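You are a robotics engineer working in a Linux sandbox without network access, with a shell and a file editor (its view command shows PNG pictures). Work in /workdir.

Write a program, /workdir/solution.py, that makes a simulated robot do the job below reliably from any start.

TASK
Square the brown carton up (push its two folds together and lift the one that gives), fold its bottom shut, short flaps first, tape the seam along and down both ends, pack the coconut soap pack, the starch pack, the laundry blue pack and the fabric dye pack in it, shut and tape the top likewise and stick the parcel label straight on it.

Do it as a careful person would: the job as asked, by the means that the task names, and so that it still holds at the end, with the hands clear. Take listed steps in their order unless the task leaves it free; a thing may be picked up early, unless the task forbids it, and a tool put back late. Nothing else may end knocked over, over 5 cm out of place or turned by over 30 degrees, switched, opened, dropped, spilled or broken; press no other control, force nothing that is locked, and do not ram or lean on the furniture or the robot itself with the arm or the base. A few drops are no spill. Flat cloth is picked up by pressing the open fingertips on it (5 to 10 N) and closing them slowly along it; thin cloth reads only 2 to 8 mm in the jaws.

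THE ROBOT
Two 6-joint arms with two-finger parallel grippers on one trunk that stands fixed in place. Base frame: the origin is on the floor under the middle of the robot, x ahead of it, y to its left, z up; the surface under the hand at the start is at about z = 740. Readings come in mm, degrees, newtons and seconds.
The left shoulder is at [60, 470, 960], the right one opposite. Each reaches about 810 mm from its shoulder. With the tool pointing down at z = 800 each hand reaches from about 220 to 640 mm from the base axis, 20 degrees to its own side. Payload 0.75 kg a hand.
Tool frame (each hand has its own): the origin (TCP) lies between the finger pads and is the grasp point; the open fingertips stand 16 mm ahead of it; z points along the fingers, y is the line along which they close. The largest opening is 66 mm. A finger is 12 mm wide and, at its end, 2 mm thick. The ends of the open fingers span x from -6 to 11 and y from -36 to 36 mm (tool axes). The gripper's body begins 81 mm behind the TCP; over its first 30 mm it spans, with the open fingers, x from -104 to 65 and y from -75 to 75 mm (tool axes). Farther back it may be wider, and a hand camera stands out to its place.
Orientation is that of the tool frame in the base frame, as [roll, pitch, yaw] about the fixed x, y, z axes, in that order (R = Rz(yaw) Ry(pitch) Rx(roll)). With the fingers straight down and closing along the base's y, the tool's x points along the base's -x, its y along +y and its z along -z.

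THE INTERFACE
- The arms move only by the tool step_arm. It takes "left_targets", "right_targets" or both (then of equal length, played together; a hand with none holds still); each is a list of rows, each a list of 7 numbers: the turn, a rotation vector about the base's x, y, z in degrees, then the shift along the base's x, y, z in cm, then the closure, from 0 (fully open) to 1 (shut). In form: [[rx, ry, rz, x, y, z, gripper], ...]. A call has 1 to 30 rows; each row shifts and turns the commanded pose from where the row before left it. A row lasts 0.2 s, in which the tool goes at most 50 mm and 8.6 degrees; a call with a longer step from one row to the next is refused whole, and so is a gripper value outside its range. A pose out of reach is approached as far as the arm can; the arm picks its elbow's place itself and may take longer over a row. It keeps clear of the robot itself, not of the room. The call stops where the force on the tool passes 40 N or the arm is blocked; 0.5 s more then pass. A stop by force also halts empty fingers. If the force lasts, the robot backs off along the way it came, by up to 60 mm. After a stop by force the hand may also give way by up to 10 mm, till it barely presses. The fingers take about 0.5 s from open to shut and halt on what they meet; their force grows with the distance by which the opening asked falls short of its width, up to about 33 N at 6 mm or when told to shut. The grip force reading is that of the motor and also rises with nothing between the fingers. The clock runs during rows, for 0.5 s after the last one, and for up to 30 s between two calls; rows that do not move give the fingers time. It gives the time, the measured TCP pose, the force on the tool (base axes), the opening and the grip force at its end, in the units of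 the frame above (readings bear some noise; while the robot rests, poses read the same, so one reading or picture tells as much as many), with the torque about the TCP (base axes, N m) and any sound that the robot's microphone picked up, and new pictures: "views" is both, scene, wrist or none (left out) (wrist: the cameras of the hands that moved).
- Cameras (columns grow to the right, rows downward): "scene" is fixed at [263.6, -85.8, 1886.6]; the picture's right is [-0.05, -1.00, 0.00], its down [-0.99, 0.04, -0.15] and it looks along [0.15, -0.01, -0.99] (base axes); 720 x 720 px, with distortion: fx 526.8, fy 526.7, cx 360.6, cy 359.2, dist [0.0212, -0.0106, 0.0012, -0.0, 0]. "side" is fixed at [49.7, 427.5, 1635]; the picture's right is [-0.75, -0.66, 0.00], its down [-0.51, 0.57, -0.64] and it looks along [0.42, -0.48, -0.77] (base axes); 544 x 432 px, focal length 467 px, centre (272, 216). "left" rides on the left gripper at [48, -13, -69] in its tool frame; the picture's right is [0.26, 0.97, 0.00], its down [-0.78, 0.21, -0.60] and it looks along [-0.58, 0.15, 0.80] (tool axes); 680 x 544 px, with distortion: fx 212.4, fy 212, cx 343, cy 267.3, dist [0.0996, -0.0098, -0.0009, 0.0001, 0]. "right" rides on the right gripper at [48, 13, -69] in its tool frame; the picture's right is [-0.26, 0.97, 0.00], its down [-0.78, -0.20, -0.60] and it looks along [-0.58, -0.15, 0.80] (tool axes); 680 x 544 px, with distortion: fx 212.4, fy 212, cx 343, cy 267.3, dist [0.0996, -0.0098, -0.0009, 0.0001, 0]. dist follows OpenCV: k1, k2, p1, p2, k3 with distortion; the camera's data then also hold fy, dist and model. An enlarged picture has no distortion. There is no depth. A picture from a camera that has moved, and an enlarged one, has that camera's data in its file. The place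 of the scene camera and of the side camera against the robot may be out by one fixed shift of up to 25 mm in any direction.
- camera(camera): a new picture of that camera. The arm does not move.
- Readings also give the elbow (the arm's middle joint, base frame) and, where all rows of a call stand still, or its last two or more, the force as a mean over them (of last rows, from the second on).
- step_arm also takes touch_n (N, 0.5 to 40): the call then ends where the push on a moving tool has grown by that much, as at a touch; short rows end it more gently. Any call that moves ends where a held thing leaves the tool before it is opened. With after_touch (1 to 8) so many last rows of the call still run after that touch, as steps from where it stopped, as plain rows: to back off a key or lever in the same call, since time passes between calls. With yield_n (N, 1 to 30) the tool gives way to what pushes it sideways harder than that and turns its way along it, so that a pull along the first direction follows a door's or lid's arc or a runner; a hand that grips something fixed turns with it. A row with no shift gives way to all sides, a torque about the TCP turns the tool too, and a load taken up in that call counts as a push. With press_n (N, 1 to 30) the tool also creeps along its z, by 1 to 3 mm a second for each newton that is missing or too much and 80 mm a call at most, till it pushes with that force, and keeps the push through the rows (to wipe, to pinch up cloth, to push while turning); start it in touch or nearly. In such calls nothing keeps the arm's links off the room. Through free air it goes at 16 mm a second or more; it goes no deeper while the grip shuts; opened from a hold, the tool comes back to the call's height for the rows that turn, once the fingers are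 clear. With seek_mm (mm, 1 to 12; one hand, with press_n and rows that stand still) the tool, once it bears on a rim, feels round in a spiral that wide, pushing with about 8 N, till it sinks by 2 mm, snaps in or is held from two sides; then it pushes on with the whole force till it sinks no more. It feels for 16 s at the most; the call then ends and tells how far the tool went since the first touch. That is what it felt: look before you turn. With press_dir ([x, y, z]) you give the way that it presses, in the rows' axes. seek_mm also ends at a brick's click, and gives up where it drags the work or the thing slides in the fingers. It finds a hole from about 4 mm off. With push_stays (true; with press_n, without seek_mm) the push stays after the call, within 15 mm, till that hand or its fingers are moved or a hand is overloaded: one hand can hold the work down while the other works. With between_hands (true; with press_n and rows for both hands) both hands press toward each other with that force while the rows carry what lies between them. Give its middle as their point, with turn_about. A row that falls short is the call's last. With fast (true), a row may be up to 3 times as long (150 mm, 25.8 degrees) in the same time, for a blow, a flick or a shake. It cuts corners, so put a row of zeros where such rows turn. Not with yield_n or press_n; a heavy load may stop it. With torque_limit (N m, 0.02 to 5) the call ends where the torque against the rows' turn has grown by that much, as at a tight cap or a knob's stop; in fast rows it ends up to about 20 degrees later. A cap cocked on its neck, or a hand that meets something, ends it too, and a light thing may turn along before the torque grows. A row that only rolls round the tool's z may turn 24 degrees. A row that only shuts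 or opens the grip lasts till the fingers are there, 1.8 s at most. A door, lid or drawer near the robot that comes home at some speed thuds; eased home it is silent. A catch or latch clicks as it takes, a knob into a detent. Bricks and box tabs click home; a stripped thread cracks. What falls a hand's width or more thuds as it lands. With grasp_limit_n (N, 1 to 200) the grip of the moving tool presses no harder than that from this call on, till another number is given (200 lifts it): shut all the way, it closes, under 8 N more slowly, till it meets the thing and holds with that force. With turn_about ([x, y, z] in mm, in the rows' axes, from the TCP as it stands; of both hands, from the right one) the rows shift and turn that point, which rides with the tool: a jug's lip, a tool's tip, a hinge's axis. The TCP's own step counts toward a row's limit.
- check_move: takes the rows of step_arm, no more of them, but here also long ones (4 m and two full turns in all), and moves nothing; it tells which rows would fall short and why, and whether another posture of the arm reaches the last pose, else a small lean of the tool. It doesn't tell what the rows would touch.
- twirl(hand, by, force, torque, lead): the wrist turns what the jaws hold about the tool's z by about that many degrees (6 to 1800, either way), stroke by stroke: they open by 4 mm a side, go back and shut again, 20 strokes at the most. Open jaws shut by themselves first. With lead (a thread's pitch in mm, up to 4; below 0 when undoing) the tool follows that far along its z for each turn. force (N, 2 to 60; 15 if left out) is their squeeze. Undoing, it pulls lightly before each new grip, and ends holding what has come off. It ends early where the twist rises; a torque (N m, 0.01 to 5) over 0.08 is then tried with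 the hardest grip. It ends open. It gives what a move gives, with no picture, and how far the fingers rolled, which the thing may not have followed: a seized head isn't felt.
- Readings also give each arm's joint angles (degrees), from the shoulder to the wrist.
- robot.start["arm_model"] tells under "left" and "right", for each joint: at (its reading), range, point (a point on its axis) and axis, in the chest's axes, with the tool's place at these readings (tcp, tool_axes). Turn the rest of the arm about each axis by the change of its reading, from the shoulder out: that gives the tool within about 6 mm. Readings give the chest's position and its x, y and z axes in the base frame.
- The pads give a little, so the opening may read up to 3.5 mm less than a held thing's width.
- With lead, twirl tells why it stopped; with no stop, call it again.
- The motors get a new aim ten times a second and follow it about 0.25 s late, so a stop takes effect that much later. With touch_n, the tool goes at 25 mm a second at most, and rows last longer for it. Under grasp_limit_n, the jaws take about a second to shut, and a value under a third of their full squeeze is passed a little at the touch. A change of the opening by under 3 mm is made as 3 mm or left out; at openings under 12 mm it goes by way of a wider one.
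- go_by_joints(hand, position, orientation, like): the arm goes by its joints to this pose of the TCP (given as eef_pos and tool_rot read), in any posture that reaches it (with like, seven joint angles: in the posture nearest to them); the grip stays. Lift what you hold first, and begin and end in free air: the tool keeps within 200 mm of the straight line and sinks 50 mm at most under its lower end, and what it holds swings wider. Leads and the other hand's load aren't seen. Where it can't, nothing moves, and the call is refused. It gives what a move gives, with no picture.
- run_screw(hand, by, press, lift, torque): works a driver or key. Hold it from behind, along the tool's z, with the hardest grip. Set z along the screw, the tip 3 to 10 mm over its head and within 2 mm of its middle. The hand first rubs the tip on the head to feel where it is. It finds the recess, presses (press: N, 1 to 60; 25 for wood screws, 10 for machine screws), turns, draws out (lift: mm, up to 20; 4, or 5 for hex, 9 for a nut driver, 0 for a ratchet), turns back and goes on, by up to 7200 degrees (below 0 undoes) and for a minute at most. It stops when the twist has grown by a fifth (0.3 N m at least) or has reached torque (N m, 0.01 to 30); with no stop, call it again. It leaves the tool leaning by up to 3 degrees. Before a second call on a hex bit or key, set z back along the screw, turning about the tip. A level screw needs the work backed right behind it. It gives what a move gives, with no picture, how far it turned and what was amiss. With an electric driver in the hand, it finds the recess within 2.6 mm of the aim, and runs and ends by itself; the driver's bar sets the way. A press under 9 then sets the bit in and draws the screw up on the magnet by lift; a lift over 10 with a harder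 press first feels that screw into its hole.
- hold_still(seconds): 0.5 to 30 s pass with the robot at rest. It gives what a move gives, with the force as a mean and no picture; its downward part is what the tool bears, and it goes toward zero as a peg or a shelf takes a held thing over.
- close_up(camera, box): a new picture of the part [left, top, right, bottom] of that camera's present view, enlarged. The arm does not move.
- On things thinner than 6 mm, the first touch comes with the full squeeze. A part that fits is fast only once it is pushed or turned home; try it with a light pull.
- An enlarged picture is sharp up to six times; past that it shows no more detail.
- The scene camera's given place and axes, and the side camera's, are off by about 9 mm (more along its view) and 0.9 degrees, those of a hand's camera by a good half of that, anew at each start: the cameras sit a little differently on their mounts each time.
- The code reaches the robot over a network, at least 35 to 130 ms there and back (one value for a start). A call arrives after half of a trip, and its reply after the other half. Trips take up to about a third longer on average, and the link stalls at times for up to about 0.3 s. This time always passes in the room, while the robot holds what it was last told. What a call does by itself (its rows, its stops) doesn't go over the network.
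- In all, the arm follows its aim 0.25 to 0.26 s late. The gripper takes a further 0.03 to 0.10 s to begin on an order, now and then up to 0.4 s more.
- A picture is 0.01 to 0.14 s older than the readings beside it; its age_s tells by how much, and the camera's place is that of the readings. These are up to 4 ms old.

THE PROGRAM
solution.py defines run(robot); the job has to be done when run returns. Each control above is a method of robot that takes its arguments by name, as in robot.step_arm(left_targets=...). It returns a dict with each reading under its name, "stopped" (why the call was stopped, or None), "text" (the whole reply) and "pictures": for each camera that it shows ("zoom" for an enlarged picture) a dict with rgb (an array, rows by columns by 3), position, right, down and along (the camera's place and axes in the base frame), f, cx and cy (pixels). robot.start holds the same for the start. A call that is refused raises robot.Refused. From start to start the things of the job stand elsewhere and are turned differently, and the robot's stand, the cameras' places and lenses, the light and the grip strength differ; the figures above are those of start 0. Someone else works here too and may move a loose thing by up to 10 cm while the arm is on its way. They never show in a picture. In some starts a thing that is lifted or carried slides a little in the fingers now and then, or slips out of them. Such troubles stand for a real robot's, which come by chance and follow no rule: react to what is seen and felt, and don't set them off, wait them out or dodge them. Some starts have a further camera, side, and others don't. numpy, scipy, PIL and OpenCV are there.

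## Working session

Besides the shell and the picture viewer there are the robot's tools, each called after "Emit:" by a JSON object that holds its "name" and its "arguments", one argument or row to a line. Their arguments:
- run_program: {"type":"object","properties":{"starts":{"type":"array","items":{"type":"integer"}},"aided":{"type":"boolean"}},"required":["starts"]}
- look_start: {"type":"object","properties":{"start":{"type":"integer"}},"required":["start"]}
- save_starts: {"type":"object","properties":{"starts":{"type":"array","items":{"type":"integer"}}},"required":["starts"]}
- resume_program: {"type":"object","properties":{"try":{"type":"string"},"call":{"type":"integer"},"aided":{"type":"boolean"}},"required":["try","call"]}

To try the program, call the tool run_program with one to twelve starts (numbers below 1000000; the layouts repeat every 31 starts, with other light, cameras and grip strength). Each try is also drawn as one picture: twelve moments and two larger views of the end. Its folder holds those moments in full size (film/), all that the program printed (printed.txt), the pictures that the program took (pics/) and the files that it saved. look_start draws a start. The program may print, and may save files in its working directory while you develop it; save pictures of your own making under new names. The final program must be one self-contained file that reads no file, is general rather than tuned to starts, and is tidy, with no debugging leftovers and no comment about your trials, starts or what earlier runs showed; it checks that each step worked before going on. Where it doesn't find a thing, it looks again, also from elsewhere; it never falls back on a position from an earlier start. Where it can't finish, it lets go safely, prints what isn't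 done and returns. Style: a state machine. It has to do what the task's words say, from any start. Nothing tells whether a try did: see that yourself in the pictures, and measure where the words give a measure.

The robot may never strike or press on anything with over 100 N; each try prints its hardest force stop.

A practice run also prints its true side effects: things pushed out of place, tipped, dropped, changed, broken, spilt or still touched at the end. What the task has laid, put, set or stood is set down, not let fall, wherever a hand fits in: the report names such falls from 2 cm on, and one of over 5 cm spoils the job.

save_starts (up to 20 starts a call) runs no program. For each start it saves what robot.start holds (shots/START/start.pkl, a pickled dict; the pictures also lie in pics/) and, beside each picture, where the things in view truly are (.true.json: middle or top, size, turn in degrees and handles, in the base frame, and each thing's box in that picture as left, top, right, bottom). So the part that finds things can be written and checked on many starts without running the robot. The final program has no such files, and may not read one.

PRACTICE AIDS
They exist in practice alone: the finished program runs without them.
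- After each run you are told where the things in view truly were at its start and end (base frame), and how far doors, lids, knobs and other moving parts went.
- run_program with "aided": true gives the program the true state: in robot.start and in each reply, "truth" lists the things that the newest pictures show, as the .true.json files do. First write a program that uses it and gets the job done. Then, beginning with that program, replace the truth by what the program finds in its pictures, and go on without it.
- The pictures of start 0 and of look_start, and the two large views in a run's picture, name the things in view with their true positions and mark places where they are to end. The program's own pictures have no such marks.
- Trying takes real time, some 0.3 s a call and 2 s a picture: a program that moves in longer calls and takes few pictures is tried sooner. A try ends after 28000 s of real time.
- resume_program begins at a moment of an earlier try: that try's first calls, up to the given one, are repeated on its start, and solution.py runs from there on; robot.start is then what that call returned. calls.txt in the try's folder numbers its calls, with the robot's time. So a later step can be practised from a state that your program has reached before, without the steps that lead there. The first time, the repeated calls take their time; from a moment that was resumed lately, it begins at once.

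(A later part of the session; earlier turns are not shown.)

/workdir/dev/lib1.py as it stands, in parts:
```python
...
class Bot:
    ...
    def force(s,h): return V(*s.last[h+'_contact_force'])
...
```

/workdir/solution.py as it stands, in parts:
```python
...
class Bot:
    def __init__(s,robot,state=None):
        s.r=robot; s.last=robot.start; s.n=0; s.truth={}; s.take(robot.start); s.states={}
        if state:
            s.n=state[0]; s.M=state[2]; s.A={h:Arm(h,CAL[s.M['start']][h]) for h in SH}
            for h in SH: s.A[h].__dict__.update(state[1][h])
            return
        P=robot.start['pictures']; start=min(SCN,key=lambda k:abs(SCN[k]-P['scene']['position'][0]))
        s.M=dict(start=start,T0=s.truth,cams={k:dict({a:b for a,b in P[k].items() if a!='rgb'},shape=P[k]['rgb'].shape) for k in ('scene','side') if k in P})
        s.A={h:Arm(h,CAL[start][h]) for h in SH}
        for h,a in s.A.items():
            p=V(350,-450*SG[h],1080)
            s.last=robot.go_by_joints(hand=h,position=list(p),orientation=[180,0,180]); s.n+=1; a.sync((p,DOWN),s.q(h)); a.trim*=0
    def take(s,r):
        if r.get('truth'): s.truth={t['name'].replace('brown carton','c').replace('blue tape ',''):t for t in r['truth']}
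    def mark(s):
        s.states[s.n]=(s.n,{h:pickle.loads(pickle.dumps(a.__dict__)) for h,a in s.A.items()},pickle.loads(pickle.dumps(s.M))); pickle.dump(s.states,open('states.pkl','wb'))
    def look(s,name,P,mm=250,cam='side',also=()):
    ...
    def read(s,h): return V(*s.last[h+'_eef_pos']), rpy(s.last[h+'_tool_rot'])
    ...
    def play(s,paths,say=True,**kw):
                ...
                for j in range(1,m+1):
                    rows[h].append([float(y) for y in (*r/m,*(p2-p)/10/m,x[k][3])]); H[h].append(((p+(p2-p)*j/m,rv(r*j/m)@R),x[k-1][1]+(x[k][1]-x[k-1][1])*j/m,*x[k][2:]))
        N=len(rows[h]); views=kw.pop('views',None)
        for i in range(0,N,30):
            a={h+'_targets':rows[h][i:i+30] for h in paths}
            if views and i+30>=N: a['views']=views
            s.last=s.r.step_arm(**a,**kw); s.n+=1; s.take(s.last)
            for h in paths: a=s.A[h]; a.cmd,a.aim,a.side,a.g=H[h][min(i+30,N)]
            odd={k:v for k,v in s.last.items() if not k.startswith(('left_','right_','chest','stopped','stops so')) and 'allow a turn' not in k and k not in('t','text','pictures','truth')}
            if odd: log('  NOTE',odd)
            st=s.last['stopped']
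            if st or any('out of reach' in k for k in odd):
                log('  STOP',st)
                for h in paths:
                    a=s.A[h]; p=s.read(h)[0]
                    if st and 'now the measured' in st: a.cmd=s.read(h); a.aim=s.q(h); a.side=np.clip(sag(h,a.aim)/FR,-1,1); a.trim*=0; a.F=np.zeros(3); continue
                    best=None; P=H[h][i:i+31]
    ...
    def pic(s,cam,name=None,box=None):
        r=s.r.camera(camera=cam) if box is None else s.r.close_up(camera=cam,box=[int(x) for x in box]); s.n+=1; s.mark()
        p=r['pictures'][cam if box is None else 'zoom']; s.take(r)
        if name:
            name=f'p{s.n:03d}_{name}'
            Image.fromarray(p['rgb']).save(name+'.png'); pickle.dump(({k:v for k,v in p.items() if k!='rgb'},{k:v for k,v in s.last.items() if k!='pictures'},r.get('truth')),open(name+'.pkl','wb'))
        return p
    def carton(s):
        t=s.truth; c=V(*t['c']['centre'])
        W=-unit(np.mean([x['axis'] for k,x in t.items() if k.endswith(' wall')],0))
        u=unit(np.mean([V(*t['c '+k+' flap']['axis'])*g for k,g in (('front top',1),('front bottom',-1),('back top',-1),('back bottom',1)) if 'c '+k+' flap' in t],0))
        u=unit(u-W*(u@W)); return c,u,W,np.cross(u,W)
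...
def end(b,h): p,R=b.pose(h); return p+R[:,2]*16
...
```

```bash
mkdir -p /workdir/src; cd /workdir; cat > src/a_motion.py <<'EOF'
"""Squares up a flat carton, tapes its bottom, packs it, tapes its top and labels it.

Lengths are in mm, angles in degrees, forces in newtons, all in the base frame unless said otherwise.
"""
from collections import namedtuple

import cv2
import numpy as np
from scipy.optimize import least_squares
from scipy.spatial.transform import Rotation

TABLE = 740.0
X, Y, Z = np.eye(3)
ZERO = np.zeros(3)


class Trouble(Exception):
    """A step did not go as it should."""


class Blocked(Trouble):
    """A motion was stopped by force or fell short."""


# ------------------------------------------------------------------ geometry

def vec(*values):
    return np.array(values, float)


def unit(v):
    return np.asarray(v, float) / np.linalg.norm(v)


def sin(a):
    return np.sin(np.radians(a))


def cos(a):
    return np.cos(np.radians(a))


def tan(a):
    return np.tan(np.radians(a))


def atan2(y, x):
    return np.degrees(np.arctan2(y, x))


def wrap(a, period=360):
    return (a + period / 2) % period - period / 2


def turn(rotvec):
    return Rotation.from_rotvec(rotvec, degrees=True).as_matrix()


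def turn_between(a, b):
    """The rotation vector that takes the axes a to the axes b."""
    return Rotation.from_matrix(b @ a.T).as_rotvec(degrees=True)


def yaw(a):
    c, s = cos(a), sin(a)
    return np.array([[c, -s, 0], [s, c, 0], [0, 0, 1]])


def pitch(a):
    c, s = cos(a), sin(a)
    return np.array([[c, 0, s], [0, 1, 0], [-s, 0, c]])


def axes(z, y):
    """Tool axes with the fingers along z, closing as nearly along y as they can."""
    z = unit(z)
    y = unit(y - z * (y @ z))
    return np.stack([np.cross(y, z), y, z], 1)


def leaning(y, *leans):
    """Tool axes that point down and close along y, with the wrist leant by each (direction, angle)."""
    return axes(-Z - sum(d * tan(a) for d, a in leans), y)


class Place:
    """A level frame on the table: u runs along a thing, n across it."""

    def __init__(self, x, y, heading):
        self.centre = vec(x, y, TABLE)
        self.heading = heading
        self.u, self.n = yaw(heading).T[:2]

    def at(self, u=0.0, n=0.0, z=0.0):
        return self.centre + self.u * u + self.n * n + Z * z

    def local(self, p):
        d = p - self.centre
        return vec(d @ self.u, d @ self.n, d[2])


# ------------------------------------------------------------------ the arms

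HANDS = ("left", "right")
SIDE = {"left": -1, "right": 1}
SHOULDER = {"left": vec(60, 470, 960), "right": vec(60, -470, 960)}
UPPER_ARM, FOREARM, HAND, ELBOW_KINK = 305.94, 300.0, 199.7, 11.31
LOWEST, HIGHEST = vec(-170, -102, 4, -170, -103, -170), vec(170, 68, 176, 170, 124, 170)
STICTION = vec(0.2, 1.1, 0.5, 0.22, 0.23, 0.28)     # how far each joint stays behind its command
GIVE = vec(0.37, 0.27, 0.14, 0.59, 0.14, 2.1)       # how far each joint yields to one N m
FINGERTIPS = vec(0, 0, 16)
FULL_OPENING = 66.0

Way = namedtuple("Way", "p R grip push", defaults=(None,) * 4)
Way.__doc__ = "A waypoint: the working point, tool axes, closure and force to exert; None keeps the last."


def links(hand, q):
    """The elbow, the wrist, the tool's axes and the six joint axes at the joint angles q."""
    s = SIDE[hand]
    trunk = yaw(s * q[0])
    forearm = trunk @ pitch(q[1] + q[2])
    rolled = forearm @ yaw(s * q[3])
    R = rolled @ pitch(q[4]) @ yaw(s * q[5])
    elbow = SHOULDER[hand] + (trunk @ pitch(q[1] + ELBOW_KINK))[:, 2] * UPPER_ARM
    wrist = elbow + forearm[:, 2] * FOREARM
    return elbow, wrist, R, (s * Z, trunk[:, 1], trunk[:, 1], s * forearm[:, 2], rolled[:, 1], s * R[:, 2])


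def forward(hand, q):
    _, wrist, R, _ = links(hand, q)
    return wrist + R[:, 2] * HAND, R


def inverse(hand, p, R):
    """The joint angles (elbow up, wrist bent forward) of a TCP pose, or None where it is too far."""
    s = SIDE[hand]
    w = p - R[:, 2] * HAND - SHOULDER[hand]
    d = np.linalg.norm(w)
    if d > UPPER_ARM + FOREARM - 2:
        return None
    base = atan2(w[1], w[0])
    raised = np.degrees(np.arccos((UPPER_ARM ** 2 + d * d - FOREARM ** 2) / (2 * UPPER_ARM * d)))
    bent = np.degrees(np.arccos((d * d - UPPER_ARM ** 2 - FOREARM ** 2) / (2 * UPPER_ARM * FOREARM)))
    shoulder = atan2(np.hypot(w[0], w[1]), w[2]) - raised - ELBOW_KINK
    elbow = bent + ELBOW_KINK
    M = (yaw(base) @ pitch(shoulder + elbow)).T @ R
    return vec(s * base, shoulder, elbow, s * atan2(M[1, 2], M[0, 2]),
               np.degrees(np.arccos(np.clip(M[2, 2], -1, 1))), s * atan2(M[2, 1], -M[2, 0]))


def sag(hand, q):
    """How far the joints sink under the arm's own weight."""
    _, _, R, axis = links(hand, q)
    moment, out = np.cross(R[:, 2], -Z), sin(q[1] + q[2])
    return vec(0, 1.2 * sin(q[1] + ELBOW_KINK) + 0.55 * out, 0.4 * out,
               0.55 * moment @ axis[3], 0.15 * moment @ axis[4], 0)


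def strain(hand, q, force, point):
    """How far the joints' commands must lead for a point of the tool to exert a force."""
    elbow, wrist, R, axis = links(hand, q)
    p = wrist + R @ (point + Z * HAND)
    pivots = (SHOULDER[hand], SHOULDER[hand], elbow, wrist, wrist, wrist)
    return GIVE * vec(*[np.cross(p - o, force) @ a for o, a in zip(pivots, axis)]) / 1000


class Arm:
    """One arm's calibration, its load and what it was last told."""

    def __init__(self, hand):
        self.hand = hand
        self.offset, self.shift = np.zeros(6), ZERO     # true pose = forward(reading + offset) + shift
        self.mount = np.zeros(6)                        # the hand camera's turn and shift on its mount
        self.point = FINGERTIPS                         # the working point, in the tool's frame
        self.weight, self.weight_at = 0.0, ZERO
        self.grip, self.push = 0.0, ZERO
        self.command = self.aim = None
        self.lag, self.trim = np.zeros(6), np.zeros(6)

    def pose(self, q):
        p, R = forward(self.hand, q + self.offset)
        return p + self.shift + R @ self.point, R

    def solve(self, p, R):
        """The joint readings that put the working point at p, or None where the arm can't."""
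        q = inverse(self.hand, p - self.shift - R @ self.point, R)
        if q is None or np.any(q - self.offset < LOWEST) or np.any(q - self.offset > HIGHEST):
            return None
        return q - self.offset

    def lead(self, q, lag, push):
        """The TCP pose to command so that the soft joints come to rest at q."""
        load = strain(self.hand, q, push, self.point) + strain(self.hand, q, Z * self.weight, self.weight_at)
        return forward(self.hand, q - sag(self.hand, q) + STICTION * lag + self.trim + load)

    def restart(self, command, q):
        self.command, self.aim, self.push = command, q, ZERO
        self.lag, self.trim = np.clip(sag(self.hand, q) / STICTION, -1, 1), np.zeros(6)


class Body:
    """Moves the two arms in true coordinates, allowing for their sag, friction and give."""

    def __init__(self, robot):
        self.robot = robot
        self.reading = robot.start
        self.arms = {hand: Arm(hand) for hand in HANDS}
        self.sounds = []

    def call(self, control, **arguments):
        try:
            reply = getattr(self.robot, control)(**arguments)
        except self.robot.Refused as refusal:
            raise Trouble(f"{control} was refused: {refusal}") from refusal
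        if "left_eef_pos" in reply:
            self.reading = reply
        if reply.get("heard"):
            self.sounds += str(reply["heard"]).split(", ")
        return reply

    def joints(self, hand):
        return np.array(self.reading[hand + "_joint angles"], float)[[0, 1, 3, 4, 5, 6]]

    def pose(self, hand):
        return self.arms[hand].pose(self.joints(hand))

    def aim(self, hand):
        return self.arms[hand].pose(self.arms[hand].aim)

    def miss(self, hand):
        """Where the working point is, less where it should be."""
        return self.pose(hand)[0] - self.aim(hand)[0]

    def opening(self, hand):
        return self.reading[hand + "_grip_width"]

    def wait(self, seconds):
        self.call("hold_still", seconds=seconds)

    def take_over(self, hand, p, R):
        """Brings an arm to a pose by the robot's own planner, which fixes its commanded pose."""
        angles = Rotation.from_matrix(R).as_euler("xyz", degrees=True)
        self.call("go_by_joints", hand=hand, position=p.tolist(), orientation=angles.tolist())
        self.arms[hand].restart((p, R), self.joints(hand))

    def grip(self, hand, closure, **options):
        """Shuts or opens the fingers with the arm at rest; gives the opening reached."""
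        self.arms[hand].grip = closure
        self.call("step_arm", **{hand + "_targets": [[0, 0, 0, 0, 0, 0, closure]] * 2}, **options)
        return self.opening(hand)

    def move(self, ways, step=25, twist=6):
        """Straight moves through waypoints, the hands in time with each other; step is mm a row."""
        legs = {}
        for hand, way in ways.items():
            arm = self.arms[hand]
            legs[hand] = [Way(*self.aim(hand), arm.grip, arm.push)]
            for given in ([way] if isinstance(way, Way) else way):
                legs[hand].append(Way(*[old if new is None else new for old, new in zip(legs[hand][-1], given)]))
        paths = {hand: [] for hand in legs}
        for i in range(1, max(map(len, legs.values()))):
            pairs = {hand: (leg[min(i - 1, len(leg) - 1)], leg[min(i, len(leg) - 1)]) for hand, leg in legs.items()}
            rows = max(max(np.linalg.norm(b.p - a.p) / step, np.linalg.norm(turn_between(a.R, b.R)) / twist,
                           np.linalg.norm(b.push - a.push) / 4) for a, b in pairs.values())
            rows = max(1, int(np.ceil(rows - 1e-6)))
            for hand, (a, b) in pairs.items():
                for k in np.arange(1, rows + 1) / rows:
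                    q = self.arms[hand].solve(a.p + (b.p - a.p) * k, turn(turn_between(a.R, b.R) * k) @ a.R)
                    last = paths[hand][-1][0] if paths[hand] else self.arms[hand].aim
                    if q is None or np.abs(q - last).max() > 60:
                        raise Trouble(f"the {hand} arm can't go straight to {b.p.round()}")
                    paths[hand].append((q, b.grip, a.push + (b.push - a.push) * k))
        self.play(paths)

    def swing(self, ways, step=42, twist=7.5):
        """Moves through free air with the joints turning evenly."""
        ends = {hand: self.arms[hand].solve(way.p, way.R) for hand, way in ways.items()}
        for hand, q in ends.items():
            if q is None:
                raise Trouble(f"the {hand} arm can't reach {ways[hand].p.round()}")
        rows = 1
        for hand, q in ends.items():
            poses = [forward(hand, k) for k in np.linspace(self.arms[hand].aim, q, 11)]
            for (p, R), (p2, R2) in zip(poses, poses[1:]):
                rows = max(rows, 10 * np.linalg.norm(p2 - p) / step, 10 * np.linalg.norm(turn_between(R, R2)) / twist)
        paths = {}
        for hand, q in ends.items():
            arm = self.arms[hand]
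            grip = arm.grip if ways[hand].grip is None else ways[hand].grip
            paths[hand] = [(k, grip, ZERO) for k in np.linspace(arm.aim, q, int(np.ceil(rows)) + 1)[1:]]
        self.play(paths)

    def settle(self, *hands, within=1.5, tries=3):
        """Trims the commands of free hands until they stand where they should."""
        for _ in range(tries):
            astray = [hand for hand in hands if np.linalg.norm(self.miss(hand)) > within]
            if not astray:
                return
            for hand in astray:
                arm = self.arms[hand]
                error = arm.aim - self.joints(hand)
                wrong, onward = np.abs(error) > 0.1, np.sign(error) == np.sign(arm.lag)
                arm.trim = np.clip(arm.trim + error * wrong * np.where(onward, 0.9, 0.5), -0.7, 0.7)
                lag = np.sign(error) * np.where(onward, np.maximum(np.abs(arm.lag), 0.8), 0.5)
                arm.lag = np.where(wrong, lag, arm.lag)
            self.play({hand: [(self.arms[hand].aim, self.arms[hand].grip, self.arms[hand].push)] for hand in astray})

    def play(self, paths):
        """Sends paths of (joint angles, closure, force) to the robot as rows."""
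        states = {}
        for hand, path in paths.items():
            arm = self.arms[hand]
            states[hand] = [(arm.command, arm.aim, arm.lag, arm.grip, arm.push)]
            for q, grip, push in path:
                _, last, lag, _, _ = states[hand][-1]
                lag = np.clip(lag + (q - last) / 0.15, -1, 1)
                states[hand].append((arm.lead(q, lag, push), q, lag, grip, push))
        rows, after = {hand: [] for hand in paths}, {hand: [] for hand in paths}
        for i in range(1, len(next(iter(states.values())))):
            steps = {hand: (s[i][0][0] - s[i - 1][0][0], turn_between(s[i - 1][0][1], s[i][0][1]))
                     for hand, s in states.items()}
            parts = 1 + int(max(max(np.linalg.norm(d) / 49, np.linalg.norm(r) / 8.5) for d, r in steps.values()))
            for hand, (shift, rotvec) in steps.items():
                (p, R), q = states[hand][i - 1][:2]
                _, q2, lag, grip, push = states[hand][i]
                for k in np.arange(1, parts + 1) / parts:
                    rows[hand].append([float(v) for v in (*rotvec / parts, *shift / parts / 10, grip)])
                    after[hand].append(((p + shift * k, turn(rotvec * k) @ R), q + (q2 - q) * k, lag, grip, push))
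        for i in range(0, len(next(iter(rows.values()))), 30):
            reply = self.call("step_arm", **{hand + "_targets": rows[hand][i:i + 30] for hand in rows})
            short = any("out of reach" in key for key in reply)
            for hand in rows:
                arm = self.arms[hand]
                arm.command, arm.aim, arm.lag, arm.grip, arm.push = after[hand][i:i + 30][-1]
            if reply["stopped"] or short:
                for hand in rows:
                    self.regain(hand, after[hand][i:i + 30], "now the measured" in str(reply["stopped"]))
                raise Blocked(reply["stopped"] or "a pose was out of reach")

    def regain(self, hand, planned, reset):
        """Works out the commanded pose after a call that ended early."""
        p = vec(*self.reading[hand + "_eef_pos"])
        R = Rotation.from_euler("xyz", self.reading[hand + "_tool_rot"], degrees=True).as_matrix()
        q = self.joints(hand)
        nearest = min(planned, key=lambda state: np.abs(state[1] - q).sum())
        self.arms[hand].restart((p, R) if reset else nearest[0], q)
EOF
cat runs/019_start15/log.txt | cut -c1-170; cat runs/017_start15/log.txt | cut -c1-150 | head -14
```

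```text
#23 t34 l p[429 16 786] e[3 3 -3] er0.5 F[-8 13 6] g0.0
#23 t34 r p[428 -217 907] e[2 -1 6] er1.1 F[11 5 3] g13.3
 TRUTH backB=0 backW=84 frontB=0 leftB=0 leftT=0 leftW=96 rightB=-0 rightT=-0 rightW=96 ('c', [450, -116, 742], -89.0, 0)
#25 t37 l p[426 134 918] e[0 1 -2] er0.5 F[12 -7 -5] g0.0
#25 t37 r p[428 -183 900] e[2 2 6] er1.2 F[-11 -5 4] g13.3
 TRUTH backB=0 backT=0 backW=70 frontB=0 leftB=0 leftW=110 rightB=-0 rightT=-0 rightW=110 ('c', [450, -116, 742], -90.0, 0)
#28 t42 r p[433 -119 866] e[7 0 17] er2.1 F[-10 -12 16] g13.6
 TRUTH backB=0 backT=0 backW=45 frontB=0 frontT=0 leftW=135 rightB=-0 rightT=-0 rightW=135 ('c', [456, -107, 742], -90.0, 0)
#30 t47 r p[426 -245 900] e[0 0 -1] er0.4 F[12 6 -4] g13.3
 TRUTH backB=0 backT=0 backW=97 frontB=0 frontT=0 rightB=-0 rightT=-0 rightW=83 ('c', [454, -106, 742], -90.0, 0)
#32 t52 r p[426 -346 968] e[0 -1 0] er0.3 F[0 1 -6] g13.3
 TRUTH backB=0 backT=0 backW=97 leftW=83 rightB=-0 rightT=-0 rightW=83 ('c', [454, -106, 742], -90.0, 0)
 TRUTH backB=0 backT=0 backW=97 leftW=83 rightB=-0 rightT=-0 rightW=83 ('c', [454, -106, 742], -90.0, 0)
#5 t10 l p[427 114 756] e[1 -3 6] er0.7 F[-11 10 14] T[10 39 -29] g0.0 q[36 41 97 45 31 -2]
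#5 t10 r p[424 -282 756] e[-2 6 3] er1.2 F[-6 0 13] T[-6 23 12] g13.3 q[22 31 110 19 36 -84]
table 2.9047037761180263 8.042386473547936
#7 t12 r p[428 -286 765] e[2 0 2] er0.6 F[4 2 -7] T[3 29 1] g13.3 q[21 30 110 18 37 -83]
#8 t13 r p[427 -285 765] e[1 1 2] er0.4 F[3 1 0] T[9 -27 -2] g13.3 q[21 30 110 18 37 -83]
#9 t13 r p[427 -286 764] e[1 0 2] er0.3 F[4 2 4] T[0 26 1] g13.3 q[21 30 110 18 37 -83]
#10 t16 l p[430 108 759] e[4 8 2] er0.3 F[-14 23 14] T[10 4 -5] g0.0 q[37 41 95 42 32 2]
#10 t16 r p[433 -274 762] e[7 -22 0] er1.6 F[-12 -25 12] T[-9 -2 -2] g13.0 q[23 31 107 15 39 -78]
#11 t17 r p[433 -272 779] e[7 -25 -6] er2.1 F[0 -21 -8] T[-10 -7 -10] g13.0 q[23 29 106 14 42 -76]
 TRUTH backB=0 backW=172 frontB=0 leftB=0 leftT=0 leftW=8 rightB=-0 rightT=-0 ('c', [450, -11, 742], -90.0, 0)
#13 t21 l p[430 116 757] e[4 7 0] er0.5 F[8 -1 -5] T[17 10 -19] g0.0 q[36 41 96 43 31 1]
#13 t21 r p[432 -255 845] e[6 -11 -1] er1.1 F[0 -10 -7] T[-19 -24 10] g13.3 q[23 21 105 19 49 -79]
 TRUTH backB=0 backW=165 frontB=0 leftB=0 leftT=0 leftW=15 rightB=-0 rightT=-0 rightW=15 ('c', [452, -3, 757], -89.0, 8)
#15 t24 l p[428 115 757] e[2 6 -1] er0.5 F[7 0 -5] T[9 0 -16] g0.0 q[37 40 96 43 31 1]
```

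```bash
cd /workdir; cat > src/d_job.py <<'EOF'


# ------------------------------------------------------------------ the job

LENGTH, WIDTH, CARD, FLAP = 220.0, 150.0, 3.5, 76.0     # the carton between its creases, its card, a flap
END_WALL = LENGTH / 2 + CARD
SEAM_HEIGHT = {"bottom": 179.0, "top": 105.5}           # of the shut flaps, with that face of the carton up
STATION_X, STATION_HEADING = 390.0, -44.0
GUN_LEAN, GUN_WEIGHT, ROLLER_RADIUS = 40.0, 4.5, 12.0
GUN_GRIP = vec(55.5, 0, -9)                             # from the handle's middle: along, to the left, up
GUN_ROLLER, GUN_BALANCE = vec(235, -33, 0), vec(110, 10, 0)


class Job:
    """The steps of the job; each is a state of the machine and gives the next one."""

    def __init__(self, body, eyes):
        self.body, self.eyes = body, eyes
        self.face = "bottom"
        self.carton = self.station = self.gun = self.gun_axes = None
        self.skew = 0.0

    def park(self, *hands):
        self.body.swing({hand: Way(vec(330, -400 * SIDE[hand], 1060), leaning(Y)) for hand in hands})

    def nudge(self, shifts, step=15):
        self.body.move({hand: Way(self.body.aim(hand)[0] + shift, push=ZERO) for hand, shift in shifts.items()}, step)

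    # ---- squaring

    def square(self):
        body = self.body
        K = self.eyes.flat_carton()
        body.arms["right"].point = vec(-6, 0, 16)

        def post(u, z, lean=29):
            return Way(K.at(u, 0, z), leaning(-K.u, (-K.u, lean)), 1.0)

        def lifter(u, z, lean=10):
            return Way(K.at(u, 0, z), leaning(-K.n, (K.u, lean)), 0.8)

        def arc(angle, inside):
            r = WIDTH - inside
            return lifter(110 + r * cos(angle), floor + CARD + r * sin(angle), np.interp(angle, [20, 60], [10, 20]))

        def guard(angle):
            height = np.interp(angle, [68, 78, 88, 100], [0, 10, 22, 36])
            return post(-114 + height / tan(angle), rest + height, np.interp(angle, [68, 78, 88, 100], [29, 35, 42, 50]))

        body.swing({"left": post(-119, 90), "right": lifter(269, 90)})
        body.move({"left": post(-119, 8), "right": lifter(269, 9)}, 12)
        body.move({"left": post(-119, -4), "right": lifter(269, -2)}, 4)
        rest, floor = body.pose("left")[0][2] - TABLE + 0.5, body.pose("right")[0][2] - TABLE - 1
        z = floor + 7.5
        for _ in range(4):
            body.move({"left": post(-116, rest), "right": [lifter(268, z + 4), lifter(268, z), lifter(261, z)]}, 4)
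            excess = body.pose("right")[0][2] - TABLE - floor - 8.3
            if abs(excess) < 1.3:
                break
            z -= 0.8 * excess
        body.move({"left": [post(-113, rest), post(-103, rest)], "right": [lifter(259, z), lifter(234, z)]}, 4)
        body.move({"right": lifter(229, z + 22)}, 4)
        body.move({"left": [post(u, rest) for u in (-104, -106, -108)],
                   "right": [arc(18, 24), arc(28, 15), arc(38, 9)]}, 6)
        body.move({"left": post(-110, rest), "right": [arc(a, 5) for a in (48, 58, 68)]}, 8)
        angles = (73, 78, 83, 88, 94, 100)
        body.move({"left": [guard(a) for a in angles], "right": [arc(a, 4) for a in angles]}, 6)
        self.nudge({hand: K.u * 100 for hand in HANDS}, 10)
        held, start = body.aim("right")[0], body.aim("left")[0]

        def over(angle, up=0):
            return Way(held + K.u * 148 * (cos(angle) - cos(97)) + Z * (148 * (sin(angle) - sin(97)) + up))

        body.move({"left": [Way(start - K.u * 30 + Z * 10), Way(start - K.u * 140 + Z * 160)],
                   "right": [over(103), over(109)]}, 14)
        body.move({"right": [over(a) for a in np.linspace(109, 139, 5)]}, 8)
        body.wait(3)
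        body.move({"right": [over(a) for a in np.linspace(139, 85, 8)]}, 8)
        body.move({"right": [over(60, 15), over(40, 120)]}, 14)
        body.arms["right"].point = FINGERTIPS
        self.park(*HANDS)
        return self.stand_up

    def stand_up(self):
        body = self.body
        K, skew = self.eyes.lying_tube()
        S = self.station = Place(STATION_X, max(-45, self.eyes.free_from() + 150), STATION_HEADING)
        lying, standing = np.stack([K.u, K.n, Z], 1), np.stack([S.u, -Z, S.n], 1)
        first = K.at(WIDTH * cos(skew), -90, 1.5 * CARD + WIDTH * sin(skew))
        last = S.at(0, WIDTH / 2 + CARD / 2, 216)

        def pinch(frame, dip):
            return frame @ axes(vec(sin(24), cos(24), -tan(dip)), Z)

        R = pinch(lying, 14)
        body.swing({"left": Way(first - R[:, 2] * 62 + Z * 50, R, 0.25)})
        body.move({"left": [Way(first - R[:, 2] * 62 - Z * 4), Way(first - Z * 2)]}, 14)
        body.settle("left")
        if not 1.0 < body.grip("left", 1.0) + 1 < 8:
            raise Trouble("the flap is not in the fingers")
        ways = []
        for k in np.linspace(0, 1, 13):
            p = first + (last - first) * k
            p[2] = TABLE + 216 * sin(90 * k) + 155 * cos(90 * k) + 28
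            ways.append(Way(p, pinch(turn(turn_between(lying, standing) * k) @ lying, 14 * (1 - k))))
        body.move({"left": ways}, 18, 5)
        body.move({"left": Way(last)}, 6)
        body.grip("left", 0.6)
        self.nudge({"left": -body.aim("left")[1][:, 2] * 80})
        self.park("left")
        return self.fold_short_flaps

    # ---- shutting a face

    def fold_short_flaps(self):
        body = self.body
        K = self.eyes.standing_carton(self.face, 0, 0)
        hinge = SEAM_HEIGHT[self.face] - 7

        def fork(hand, angle, along, grip, off=0.0):
            out = K.u * SIDE[hand]
            lean = np.interp(angle, [90, 150], [20, 7])
            z = -Z - out * tan(lean) + K.n * tan(20)
            R = axes(z, np.cross(z, K.n))
            p = K.at(SIDE[hand] * LENGTH / 2, 35, hinge) + (Z * cos(angle) - out * sin(angle)) * along
            p = p + (out * cos(angle) + Z * sin(angle)) * (CARD + off + 3 * sin(angle))
            return Way(p + R[:, 1] * (1 - grip) * FULL_OPENING / 2 * np.sign(R[:, 1] @ -out), R, grip)

        def both(poses, step):
            body.move({hand: [fork(hand, *pose) for pose in poses] for hand in HANDS}, step)

        body.swing({hand: fork(hand, 0, 88, 0.1, 25) for hand in HANDS})
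        both([(0, 62, 0.1, 14)], 12)
        body.settle(*HANDS, within=2.5)
        both([(0, 62, 0.3), (10, 62, 0.3), (25, 61, 0.3), (45, 60, 0.3)], 5)
        both([(70, 58, 0.4), (90, 54, 0.4), (100, 48, 0.4)], 8)
        deepest = self.deepest
        both([(100, 56, 1.0)] + [(a, 56, 1.0) for a in np.linspace(110, deepest, 4)], 7)
        body.wait(4)
        both([(a, 56, 1.0) for a in (125, 100, 70)] + [(30, 100, 1.0)], 14)
        self.park(*HANDS)
        return self.fold_long_flaps

    def fold_long_flaps(self):
        body = self.body
        K = self.eyes.standing_carton(self.face, 85, 0)
        hinge = SEAM_HEIGHT[self.face] - CARD

        def finger(hand, angle, along, off=0.0, push=0.0):
            out = -K.n * SIDE[hand]
            normal = out * cos(angle) + Z * sin(angle)
            p = K.at(-SIDE[hand] * np.interp(angle, [10, 40], [13, 0]), -SIDE[hand] * WIDTH / 2, hinge)
            p = p + (Z * cos(angle) - out * sin(angle)) * along + normal * (CARD + off)
            return Way(p, leaning(K.n, (K.u * SIDE[hand], 36)), 1.0, -normal * push)

        def both(poses, step):
            body.move({hand: [finger(hand, *pose) for pose in poses] for hand in HANDS}, step)

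        body.swing({hand: finger(hand, 0, 110, 28) for hand in HANDS})
        both([(0, 58, 24)], 14)
        body.settle(*HANDS, within=2.5)
        both([(0, 56, 9), (10, 56, 8, 3), (20, 56, 7, 6), (30, 56, 5, 8), (45, 56, 3, 9), (60, 55, 1, 10),
              (75, 54, 0, 12), (90, 54, 0, 14)], 5)
        body.wait(4)
        both([(75, 54, 0, 6), (55, 56, 0, 0), (25, 100, 0, 0)], 12)
        self.park(*HANDS)
        return self.fetch_gun

    def fetch_gun(self):
        body, arm = self.body, self.body.arms["right"]
        G = self.gun = self.eyes.lying_gun()
        for twist in sorted(range(-14, 15), key=abs):
            H = Place(*G.at(*GUN_GRIP)[:2], G.heading + twist)
            R = leaning(-H.n, (-H.u, GUN_LEAN))
            tip = H.at(0, 0, 20) + R[:, 2] * 16
            path = [arm.solve(tip + Z * up, R) for up in (0, 100, 200)]
            if all(q is not None and 100 < q[5] * np.sign(path[0][5]) < 166 for q in path):
                break
        self.gun_rest = Way(tip, R)
        body.swing({"right": Way(tip + Z * 130, R, 0.0)})
        body.move({"right": Way(tip)}, 15)
        body.settle("right")
        if not 17 < body.grip("right", 1.0) < 26:
            raise Trouble("the tape gun's handle is not in the fingers")
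        self.gun_axes = R.T @ np.stack([H.u, H.n, Z], 1)
        arm.weight, arm.weight_at = GUN_WEIGHT, self.gun_axes @ (GUN_BALANCE - GUN_GRIP)
        body.move({"right": Way(tip + Z * 200)}, 14)
        arm.point = self.gun_axes @ (GUN_ROLLER - GUN_GRIP)
        return self.hold_flaps

    def roller(self, u, z, tilt, push=ZERO):
        """The roller's middle over the seam, z above the shut flaps, the handle tilted toward the far end."""
        K = self.carton
        R = turn(-K.n * tilt) @ np.stack([-Z, K.u, -K.n], 1) @ self.gun_axes.T
        return Way(K.at(u, 0, SEAM_HEIGHT[self.face] + z), R, None, push)

    def hold_flaps(self):
        body = self.body
        K = self.carton = self.eyes.standing_carton(self.face, 88, 53)
        top = SEAM_HEIGHT[self.face]
        R = leaning(K.n, (-K.u, 45))
        body.swing({"left": Way(K.at(-85, 0, top + 85), R, 0.15)})
        body.move({"left": Way(K.at(-85, 0, top + 47))}, 12)
        body.settle("left")
        body.move({"left": [Way(K.at(-85, 0, top + 27), push=-Z * 8), Way(K.at(-85, 0, top + 4), R, 0.5, -Z * 22)]}, 5)
        return self.tape

    def tape(self):
        body, K, roller = self.body, self.carton, self.roller
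        top, wall = SEAM_HEIGHT[self.face], END_WALL + ROLLER_RADIUS
        body.swing({"right": roller(wall + 70, 60, -8)})
        self.eyes.gun_in_hand(self)
        body.move({"right": roller(wall + 18, -60, -8)}, 15)
        body.settle("right", within=2)
        body.sounds = []
        body.move({"right": [roller(wall, -60, -8, -K.u * 8), roller(wall, -8, -8, -K.u * 8)]}, 4)
        if "rip" not in body.sounds:
            raise Trouble("the tape did not take hold")
        body.move({"right": [roller(wall, 17, 0), roller(106, 18, 8), roller(106, 12, 10, -Z * 14),
                             roller(5, 12, 10, -Z * 14)]}, 8)
        R = leaning(K.n, (K.n, 42), (-K.u, 20))
        body.move({"left": [Way(K.at(-85, 0, top + 4), push=ZERO), Way(K.at(-85, 10, top + 35), grip=1.0),
                            Way(K.at(-50, 58, top + 25), R)]}, 12)
        body.move({"left": [Way(K.at(-50, 58, top + 3)), Way(push=-Z * 22)]}, 6)
        body.move({"right": roller(-104, 12, 10, -Z * 14)}, 8)
        return self.cut
EOF
cat > dev/shim.py <<'EOF'


# ================= dev shim
import pickle, re, time, base64
from PIL import Image
np.set_printoptions(precision=1,suppress=True,linewidth=160)
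DRY=False
def log(*a):
    s=re.sub(r'\[ ','[',re.sub(r'  +',' ',' '.join(str(x) for x in a)))
    if DRY: DRYLOG.append(s); return
    with open('log.txt','a') as f: print(s,file=f)
CAL={0:{'left':([0.74,-0.12,-0.33,-0.81,0.89,1.56],[4.85,4.07,-0.92]),'right':([-0.92,0.23,-0.4,1.79,-1.38,-0.37],[-8.46,1.43,0.32])},
 4:{'left':([1.45,0.98,-1.46,-4.44,-2.69,1.37],[-14.58,1.23,-0.88]),'right':([-0.33,0.38,-0.41,0.21,2.49,-1.48],[4.45,1.76,0.08])},
 15:{'left':([-0.13,0.07,-0.28,1.43,2.52,0.66],[9.3,6.28,2.04]),'right':([0.65,0.07,-0.07,-2.56,0.3,2.55],[-1,3.64,-1.36])}}
SCN={0:263.6,4:-89.0,15:97.6}
def dproj(c,P):
    P=np.atleast_2d(P)-c['position']; d=P@c['along']; return np.stack([c['cx']+c['f']*(P@c['right'])/d,c['cy']+c['f']*(P@c['down'])/d],1)
class DevBody(Body):
    n=0; truth={}; job=None; quiet=False
    def __getstate__(s): return {k:v for k,v in s.__dict__.items() if k not in('robot','reading','states')}
    def call(s,control,**a):
        r=Body.call(s,control,**a); s.n+=1; s.take(r)
        odd={k:v for k,v in r.items() if not k.startswith(('left_','right_','chest','stops so')) and 'allow a turn' not in k and k not in('t','text','pictures','truth') and v}
        if odd: log('  NOTE',str(odd)[:200])
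        return r
    def take(s,r):
        if r.get('truth'): s.truth={t['name'].replace('brown carton','c').replace('blue tape ',''):t for t in r['truth']}
    def mark(s,name):
        if DRY: return
        if not hasattr(s,'states'): s.states={}
        s.states[s.n]=(name,pickle.dumps(s.job)); pickle.dump(s.states,open('states.pkl','wb')); log(f'== {name} @{s.n} t{s.reading["t"]:.0f}')
    def play(s,paths):
        try: Body.play(s,paths)
        finally:
            if not DRY and not s.quiet and len(next(iter(paths.values())))>1: log(f"#{s.n}",*[f"{h[0]} p{s.pose(h)[0].round().astype(int)} e{s.miss(h).round().astype(int)} F{vec(*s.reading[h+'_contact_force']).round().astype(int)} g{s.opening(h):.0f}" for h in paths if np.linalg.norm(s.miss(h))>0 ])
    def swing(s,*a,**k):
        s.quiet=True
        try: Body.swing(s,*a,**k)
        finally: s.quiet=False
    def snap(s,name,P=None,mm=200,cam='side'):
        if DRY: return
        if P is None: r=s.call('camera',camera=cam); p=r['pictures'][cam]
        else:
            if cam not in s.cams: cam='scene'
            c=s.cams[cam]; half=c['f']*mm/np.linalg.norm(P-c['position']); u,v=dproj(c,P)[0]; H,W=c['shape'][:2]; hv=half*H/W
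            u=np.clip(u,half,W-half); v=np.clip(v,hv,H-hv)
            r=s.call('close_up',camera=cam,box=[int(x) for x in (u-half,v-hv,u+half,v+hv)]); p=r['pictures']['zoom']
        if name: Image.fromarray(p['rgb']).save(f'p{s.n:03d}_{name}.png')
        s.tell()
    def tell(s):
        t=s.truth
        log('  T',' '.join(f"{k[2:].replace(' bottom','B').replace(' top','T').replace(' flap','').replace(' wall','W').replace('left','l').replace('right','r').replace('front','f').replace('back','b')}{v['now']:.0f}" for k,v in sorted(t.items()) if 'now' in v and abs(v['now'])>4),*[([int(x) for x in t[n]['centre']],t[n].get('yaw'),t[n].get('tilt')) for n in ('c',) if n in t])
class TruthEyes:
    def __init__(s,body): s.body=body
    def see(s,name): s.body.snap(None,cam='scene'); return s.body.truth
    def frame(s):
        t=s.body.truth; c=vec(*t['c']['centre'])
        W=-unit(np.mean([x['axis'] for k,x in t.items() if k.endswith(' wall')],0))
        u=unit(np.mean([vec(*t['c '+k+' flap']['axis'])*g for k,g in (('front top',1),('front bottom',-1),('back top',-1),('back bottom',1)) if 'c '+k+' flap' in t],0))
        u=unit(u-W*(u@W)); return c,u,W,np.cross(u,W)
    def skew(s):
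        t=s.body.truth; return np.mean([t[k]['now'] if 'left' in k or 'right' in k else 180-t[k]['now'] for k in t if k.endswith(' wall')])
    def flat_carton(s):
        t=s.see('flat'); s.gun=t['gun']; return Place(*t['c']['centre'][:2],t['c']['yaw'])
    def free_from(s): return s.gun['centre'][1]+64
    def lying_tube(s):
        t=s.see('tube')
        if s.skew()<70: raise Trouble('not square')
        return Place(*t['c']['centre'][:2],t['c']['yaw']),s.skew()
    def standing_carton(s,face,short,long):
        s.see('standing'); c,u,w,n=s.frame(); O=c+n*76.75+u*75*cos(s.skew())
        return Place(*O[:2],wrap(atan2(u[1],u[0])+45,180)-45)
    def lying_gun(s):
        t=s.see('gun')['gun']; return Place(*t['handles'][0][:2],t['yaw'])
    def gun_in_hand(s,job,fix=True):
        b=s.body; t=s.see('inhand')['gun']; a=b.arms['right']; p,R=b.pose('right'); p=p-R@a.point
        H=R.T@(vec(*t['handles'][0])-p); d=R.T@(vec(*t['centre'])-vec(*t['handles'][0])); G=job.gun_axes
        tw=atan2(d[0],d[2]); G=pitch(tw-atan2(G[0,0],G[2,0]))@G; pt=H+G@GUN_ROLLER; log('  inhand',round(90-abs(tw),1),'grip',G.T@-H,'pt',pt,'was',a.point)
        if fix: job.gun_axes=G; a.point=pt
def boot(robot,state):
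    if state:
        name,job=state[0],pickle.loads(state[1]); b=job.body; b.robot=robot; b.reading=robot.start; return job,name
    b=DevBody(robot); b.take(robot.start); P=robot.start['pictures']; b.start=min(SCN,key=lambda k:abs(SCN[k]-P['scene']['position'][0]))
    b.cams={k:dict({a:v for a,v in P[k].items() if a!='rgb'},shape=P[k]['rgb'].shape) for k in ('scene','side') if k in P}
    job=b.job=DevJob(b,TruthEyes(b))
    for h,a in b.arms.items():
        a.offset,a.shift=map(np.array,CAL[b.start][h]); b.take_over(h,vec(350,-450*SIDE[h],1080),leaning(Y))
    return job,'square'
def drive(robot,state,until=None,first=None):
    job,name=boot(robot,state); step=getattr(job,first or name)
    try:
        while step and step.__name__!=until:
            job.body.mark(step.__name__); step=step()
        if step: job.body.mark(step.__name__)
    except Trouble as e: log('TROUBLE',e); job.body.snap('trouble',vec(400,-30,830),300)
    return job
STATE=None
EOF
cat > mk.py <<'EOF'
"""mk.py exp.py [run call]: builds solution.py from src + shim + experiment (+ saved state for a resume)"""
import sys,pickle,base64,glob
def build(exp): return ''.join(open(f).read() for f in sorted(glob.glob('src/*.py'))+['dev/shim.py'])+open(exp).read()
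if __name__=='__main__':
    src=build(sys.argv[1])
    if len(sys.argv)>2:
        st=pickle.load(open(glob.glob(f'runs/{sys.argv[2]}*/states.pkl')[0],'rb'))[int(sys.argv[3])]
        src+=f"STATE=pickle.loads(base64.b64decode({base64.b64encode(pickle.dumps(st))!r}))\n"
    open('solution.py','w').write(src)
EOF
cat > dev/x1.py <<'EOF'
class DevJob(Job):
    deepest=150
    def cut(s):
        b,K,r=s.body,s.carton,s.roller; wall=END_WALL+12
        b.snap('end',K.at(-80,0,170)); b.mark('cut')
        b.move({'right':[r(-wall-2,17,20),r(-wall-3,0,40),r(-wall,-12,46,K.u*7),r(-wall,-70,46,K.u*7)]},6)
        b.move({'right':r(-wall,-70,28,K.u*7)},4,3)
def run(robot): drive(robot,STATE,'cut')
EOF
cat > dev/dry.py <<'EOF'
"""dry run of all motions for a range of layouts: reach, joint margins, arm-arm clearance"""
import sys; sys.path.insert(0,'.')
import mk
exec(mk.build(sys.argv[1])); DRY=True; DRYLOG=[]
def segd(a,b,c,d):
    t=np.linspace(0,1,9)[:,None]; P=a+(b-a)*t; Q=c+(d-c)*t; return np.linalg.norm(P[:,None]-Q[None],axis=2).min()
def caps(b,h,q):
    a=b.arms[h]; e,w,R,_=links(h,q); p=w+R[:,2]*HAND; T=lambda *v:p+R@vec(*v)
    C=[(T(0,0,10),T(0,0,-40),10),(T(0,-25,-70),T(0,25,-70),22),(T(0,-58,-100),T(0,58,-100),21),(T(0,0,-110),w,35),(T(-88,0,-115),T(-50,0,-130),25),(T(50,0,-80),T(50,0,-85),20),(w,e,30)]
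    if a.weight>3:
        G=R@b.job.gun_axes; g=lambda *v:p+G@(vec(*v)-GUN_GRIP); C+=[(g(-50,0,0),g(65,0,0),20),(g(137,27,0),g(137,27,0),58),(g(235,-33,-15),g(235,-33,15),13)]
    return C
class DryBody(DevBody):
    def joints(s,h): return s.arms[h].aim
    def wait(s,t): s.t+=t
    def opening(s,h): return 0
    def grip(s,h,c,**k): s.arms[h].grip=c; s.t+=1; return {'stand_up':3,'fetch_gun':22}.get(s.cur,50)
    def play(s,paths):
        N=len(next(iter(paths.values()))); s.t+=N*.2+.7; s.sounds=['rip']; st=s.stat.setdefault(s.cur,dict(reach=0,marg=999,q5=99,gap=999,low=999))
        for i in range(N):
            for h,P in paths.items():
                a=s.arms[h]; a.aim,a.grip,a.push=P[i]; q=a.aim
                st['reach']=max(st['reach'],np.linalg.norm(links(h,q)[1]-SHOULDER[h])); st['marg']=min(st['marg'],(q-LOWEST).min(),(HIGHEST-q).min()); st['q5']=min(st['q5'],q[4])
            if i%3==0 or i==N-1:
                A,B=[caps(s,h,s.arms[h].aim) for h in HANDS]; st['gap']=min(st['gap'],min(segd(a,b,c,d)-r-r2 for a,b,r in A for c,d,r2 in B))
                st['low']=min(st['low'],*[p[2]-r-(TABLE if p[0]-r>175 else 834) for a,b,r in A[2:]+B[2:] for p in (a,b)])
    def mark(s,n): s.cur=n
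class DryEyes:
    def __init__(s,b,L): s.b=b; s.L=L
    def flat_carton(s): return Place(*s.L['c'])
    def free_from(s): return s.L['gun'][1]+64
    def lying_tube(s): K=s.flat_carton(); return Place(*K.at(95)[:2],K.heading),83
    def standing_carton(s,*a): return s.b.job.station
    def lying_gun(s): g=s.L['gun']; return Place(*Place(*g).at(-93.7,-17.3)[:2],g[2])
    def gun_in_hand(s,j,fix=True): pass
    def __getattr__(s,k): return lambda *a,**kw: DRYHOOK[k](s,*a,**kw)
DRYHOOK={}
LAY=[dict(c=(427,-72,-73),gun=(450,-410,10),packs=(527,257,144),lab=(459,-578,-97)),dict(c=(390,-56,-103),gun=(455,-390,7),packs=(577,243,-35),lab=(397,-621,-67)),
 dict(c=(497,38,-121),gun=(500,-300,-10),packs=(619,355,38),lab=(420,-494,-68)),dict(c=(436,77,-101),gun=(495,-274,14),packs=(500,410,-178),lab=(406,-469,-73)),
 dict(c=(395,128,-65),gun=(450,-186,0),packs=(530,467,-170),lab=(415,-413,-104)),dict(c=(475,11,-94),gun=(426,-321,-10),packs=(413,285,84),lab=(526,-507,-119))]
if len(sys.argv)>2: exec(sys.argv[2])
ALL={}
for i,L in enumerate(LAY):
    b=DryBody.__new__(DryBody); b.arms={h:Arm(h) for h in HANDS}; b.t=0; b.stat={}; b.sounds=[]; job=b.job=DevJob(b,DryEyes(b,L))
    for h,a in b.arms.items(): a.aim=a.solve(vec(350,-450*SIDE[h],1080),leaning(Y))
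    step=job.square
    try:
        while step: b.mark(step.__name__); b.cur=step.__name__; step=step()
    except Trouble as e: print(i,b.cur,job.face,e)
    for k,v in b.stat.items():
        A=ALL.setdefault(k,{})
        for n,x in v.items():
            if n not in A or (x>A[n][0] if n=='reach' else x<A[n][0]): A[n]=(x,i)
print('t',b.t)
for k,v in ALL.items(): print(k,*[f'{n} {x:.0f}({i})' for n,(x,i) in v.items()])
EOF
python3 dev/dry.py dev/x1.py
```

```text
0 stand_up bottom the left arm can't reach [ 314. -199.  959.]
1 fold_short_flaps bottom the right arm can't go straight to [450. -54. 966.]
2 square bottom the left arm can't reach [558. 140. 830.]
3 fold_short_flaps bottom the right arm can't go straight to [450. -54. 966.]
4 square bottom the right arm can't go straight to [444.  24. 886.]
5 fold_short_flaps bottom the right arm can't go straight to [450. -54. 966.]
t 75.9
square reach 589(4) marg 9(4) q5 16(4) gap 194(3) low 42(1)
stand_up reach 557(5) marg 23(1) q5 37(3) gap 209(1) low 9(1)
fold_short_flaps reach 569(1) marg 1(1) q5 73(1) gap 123(1) low 306(1)
```

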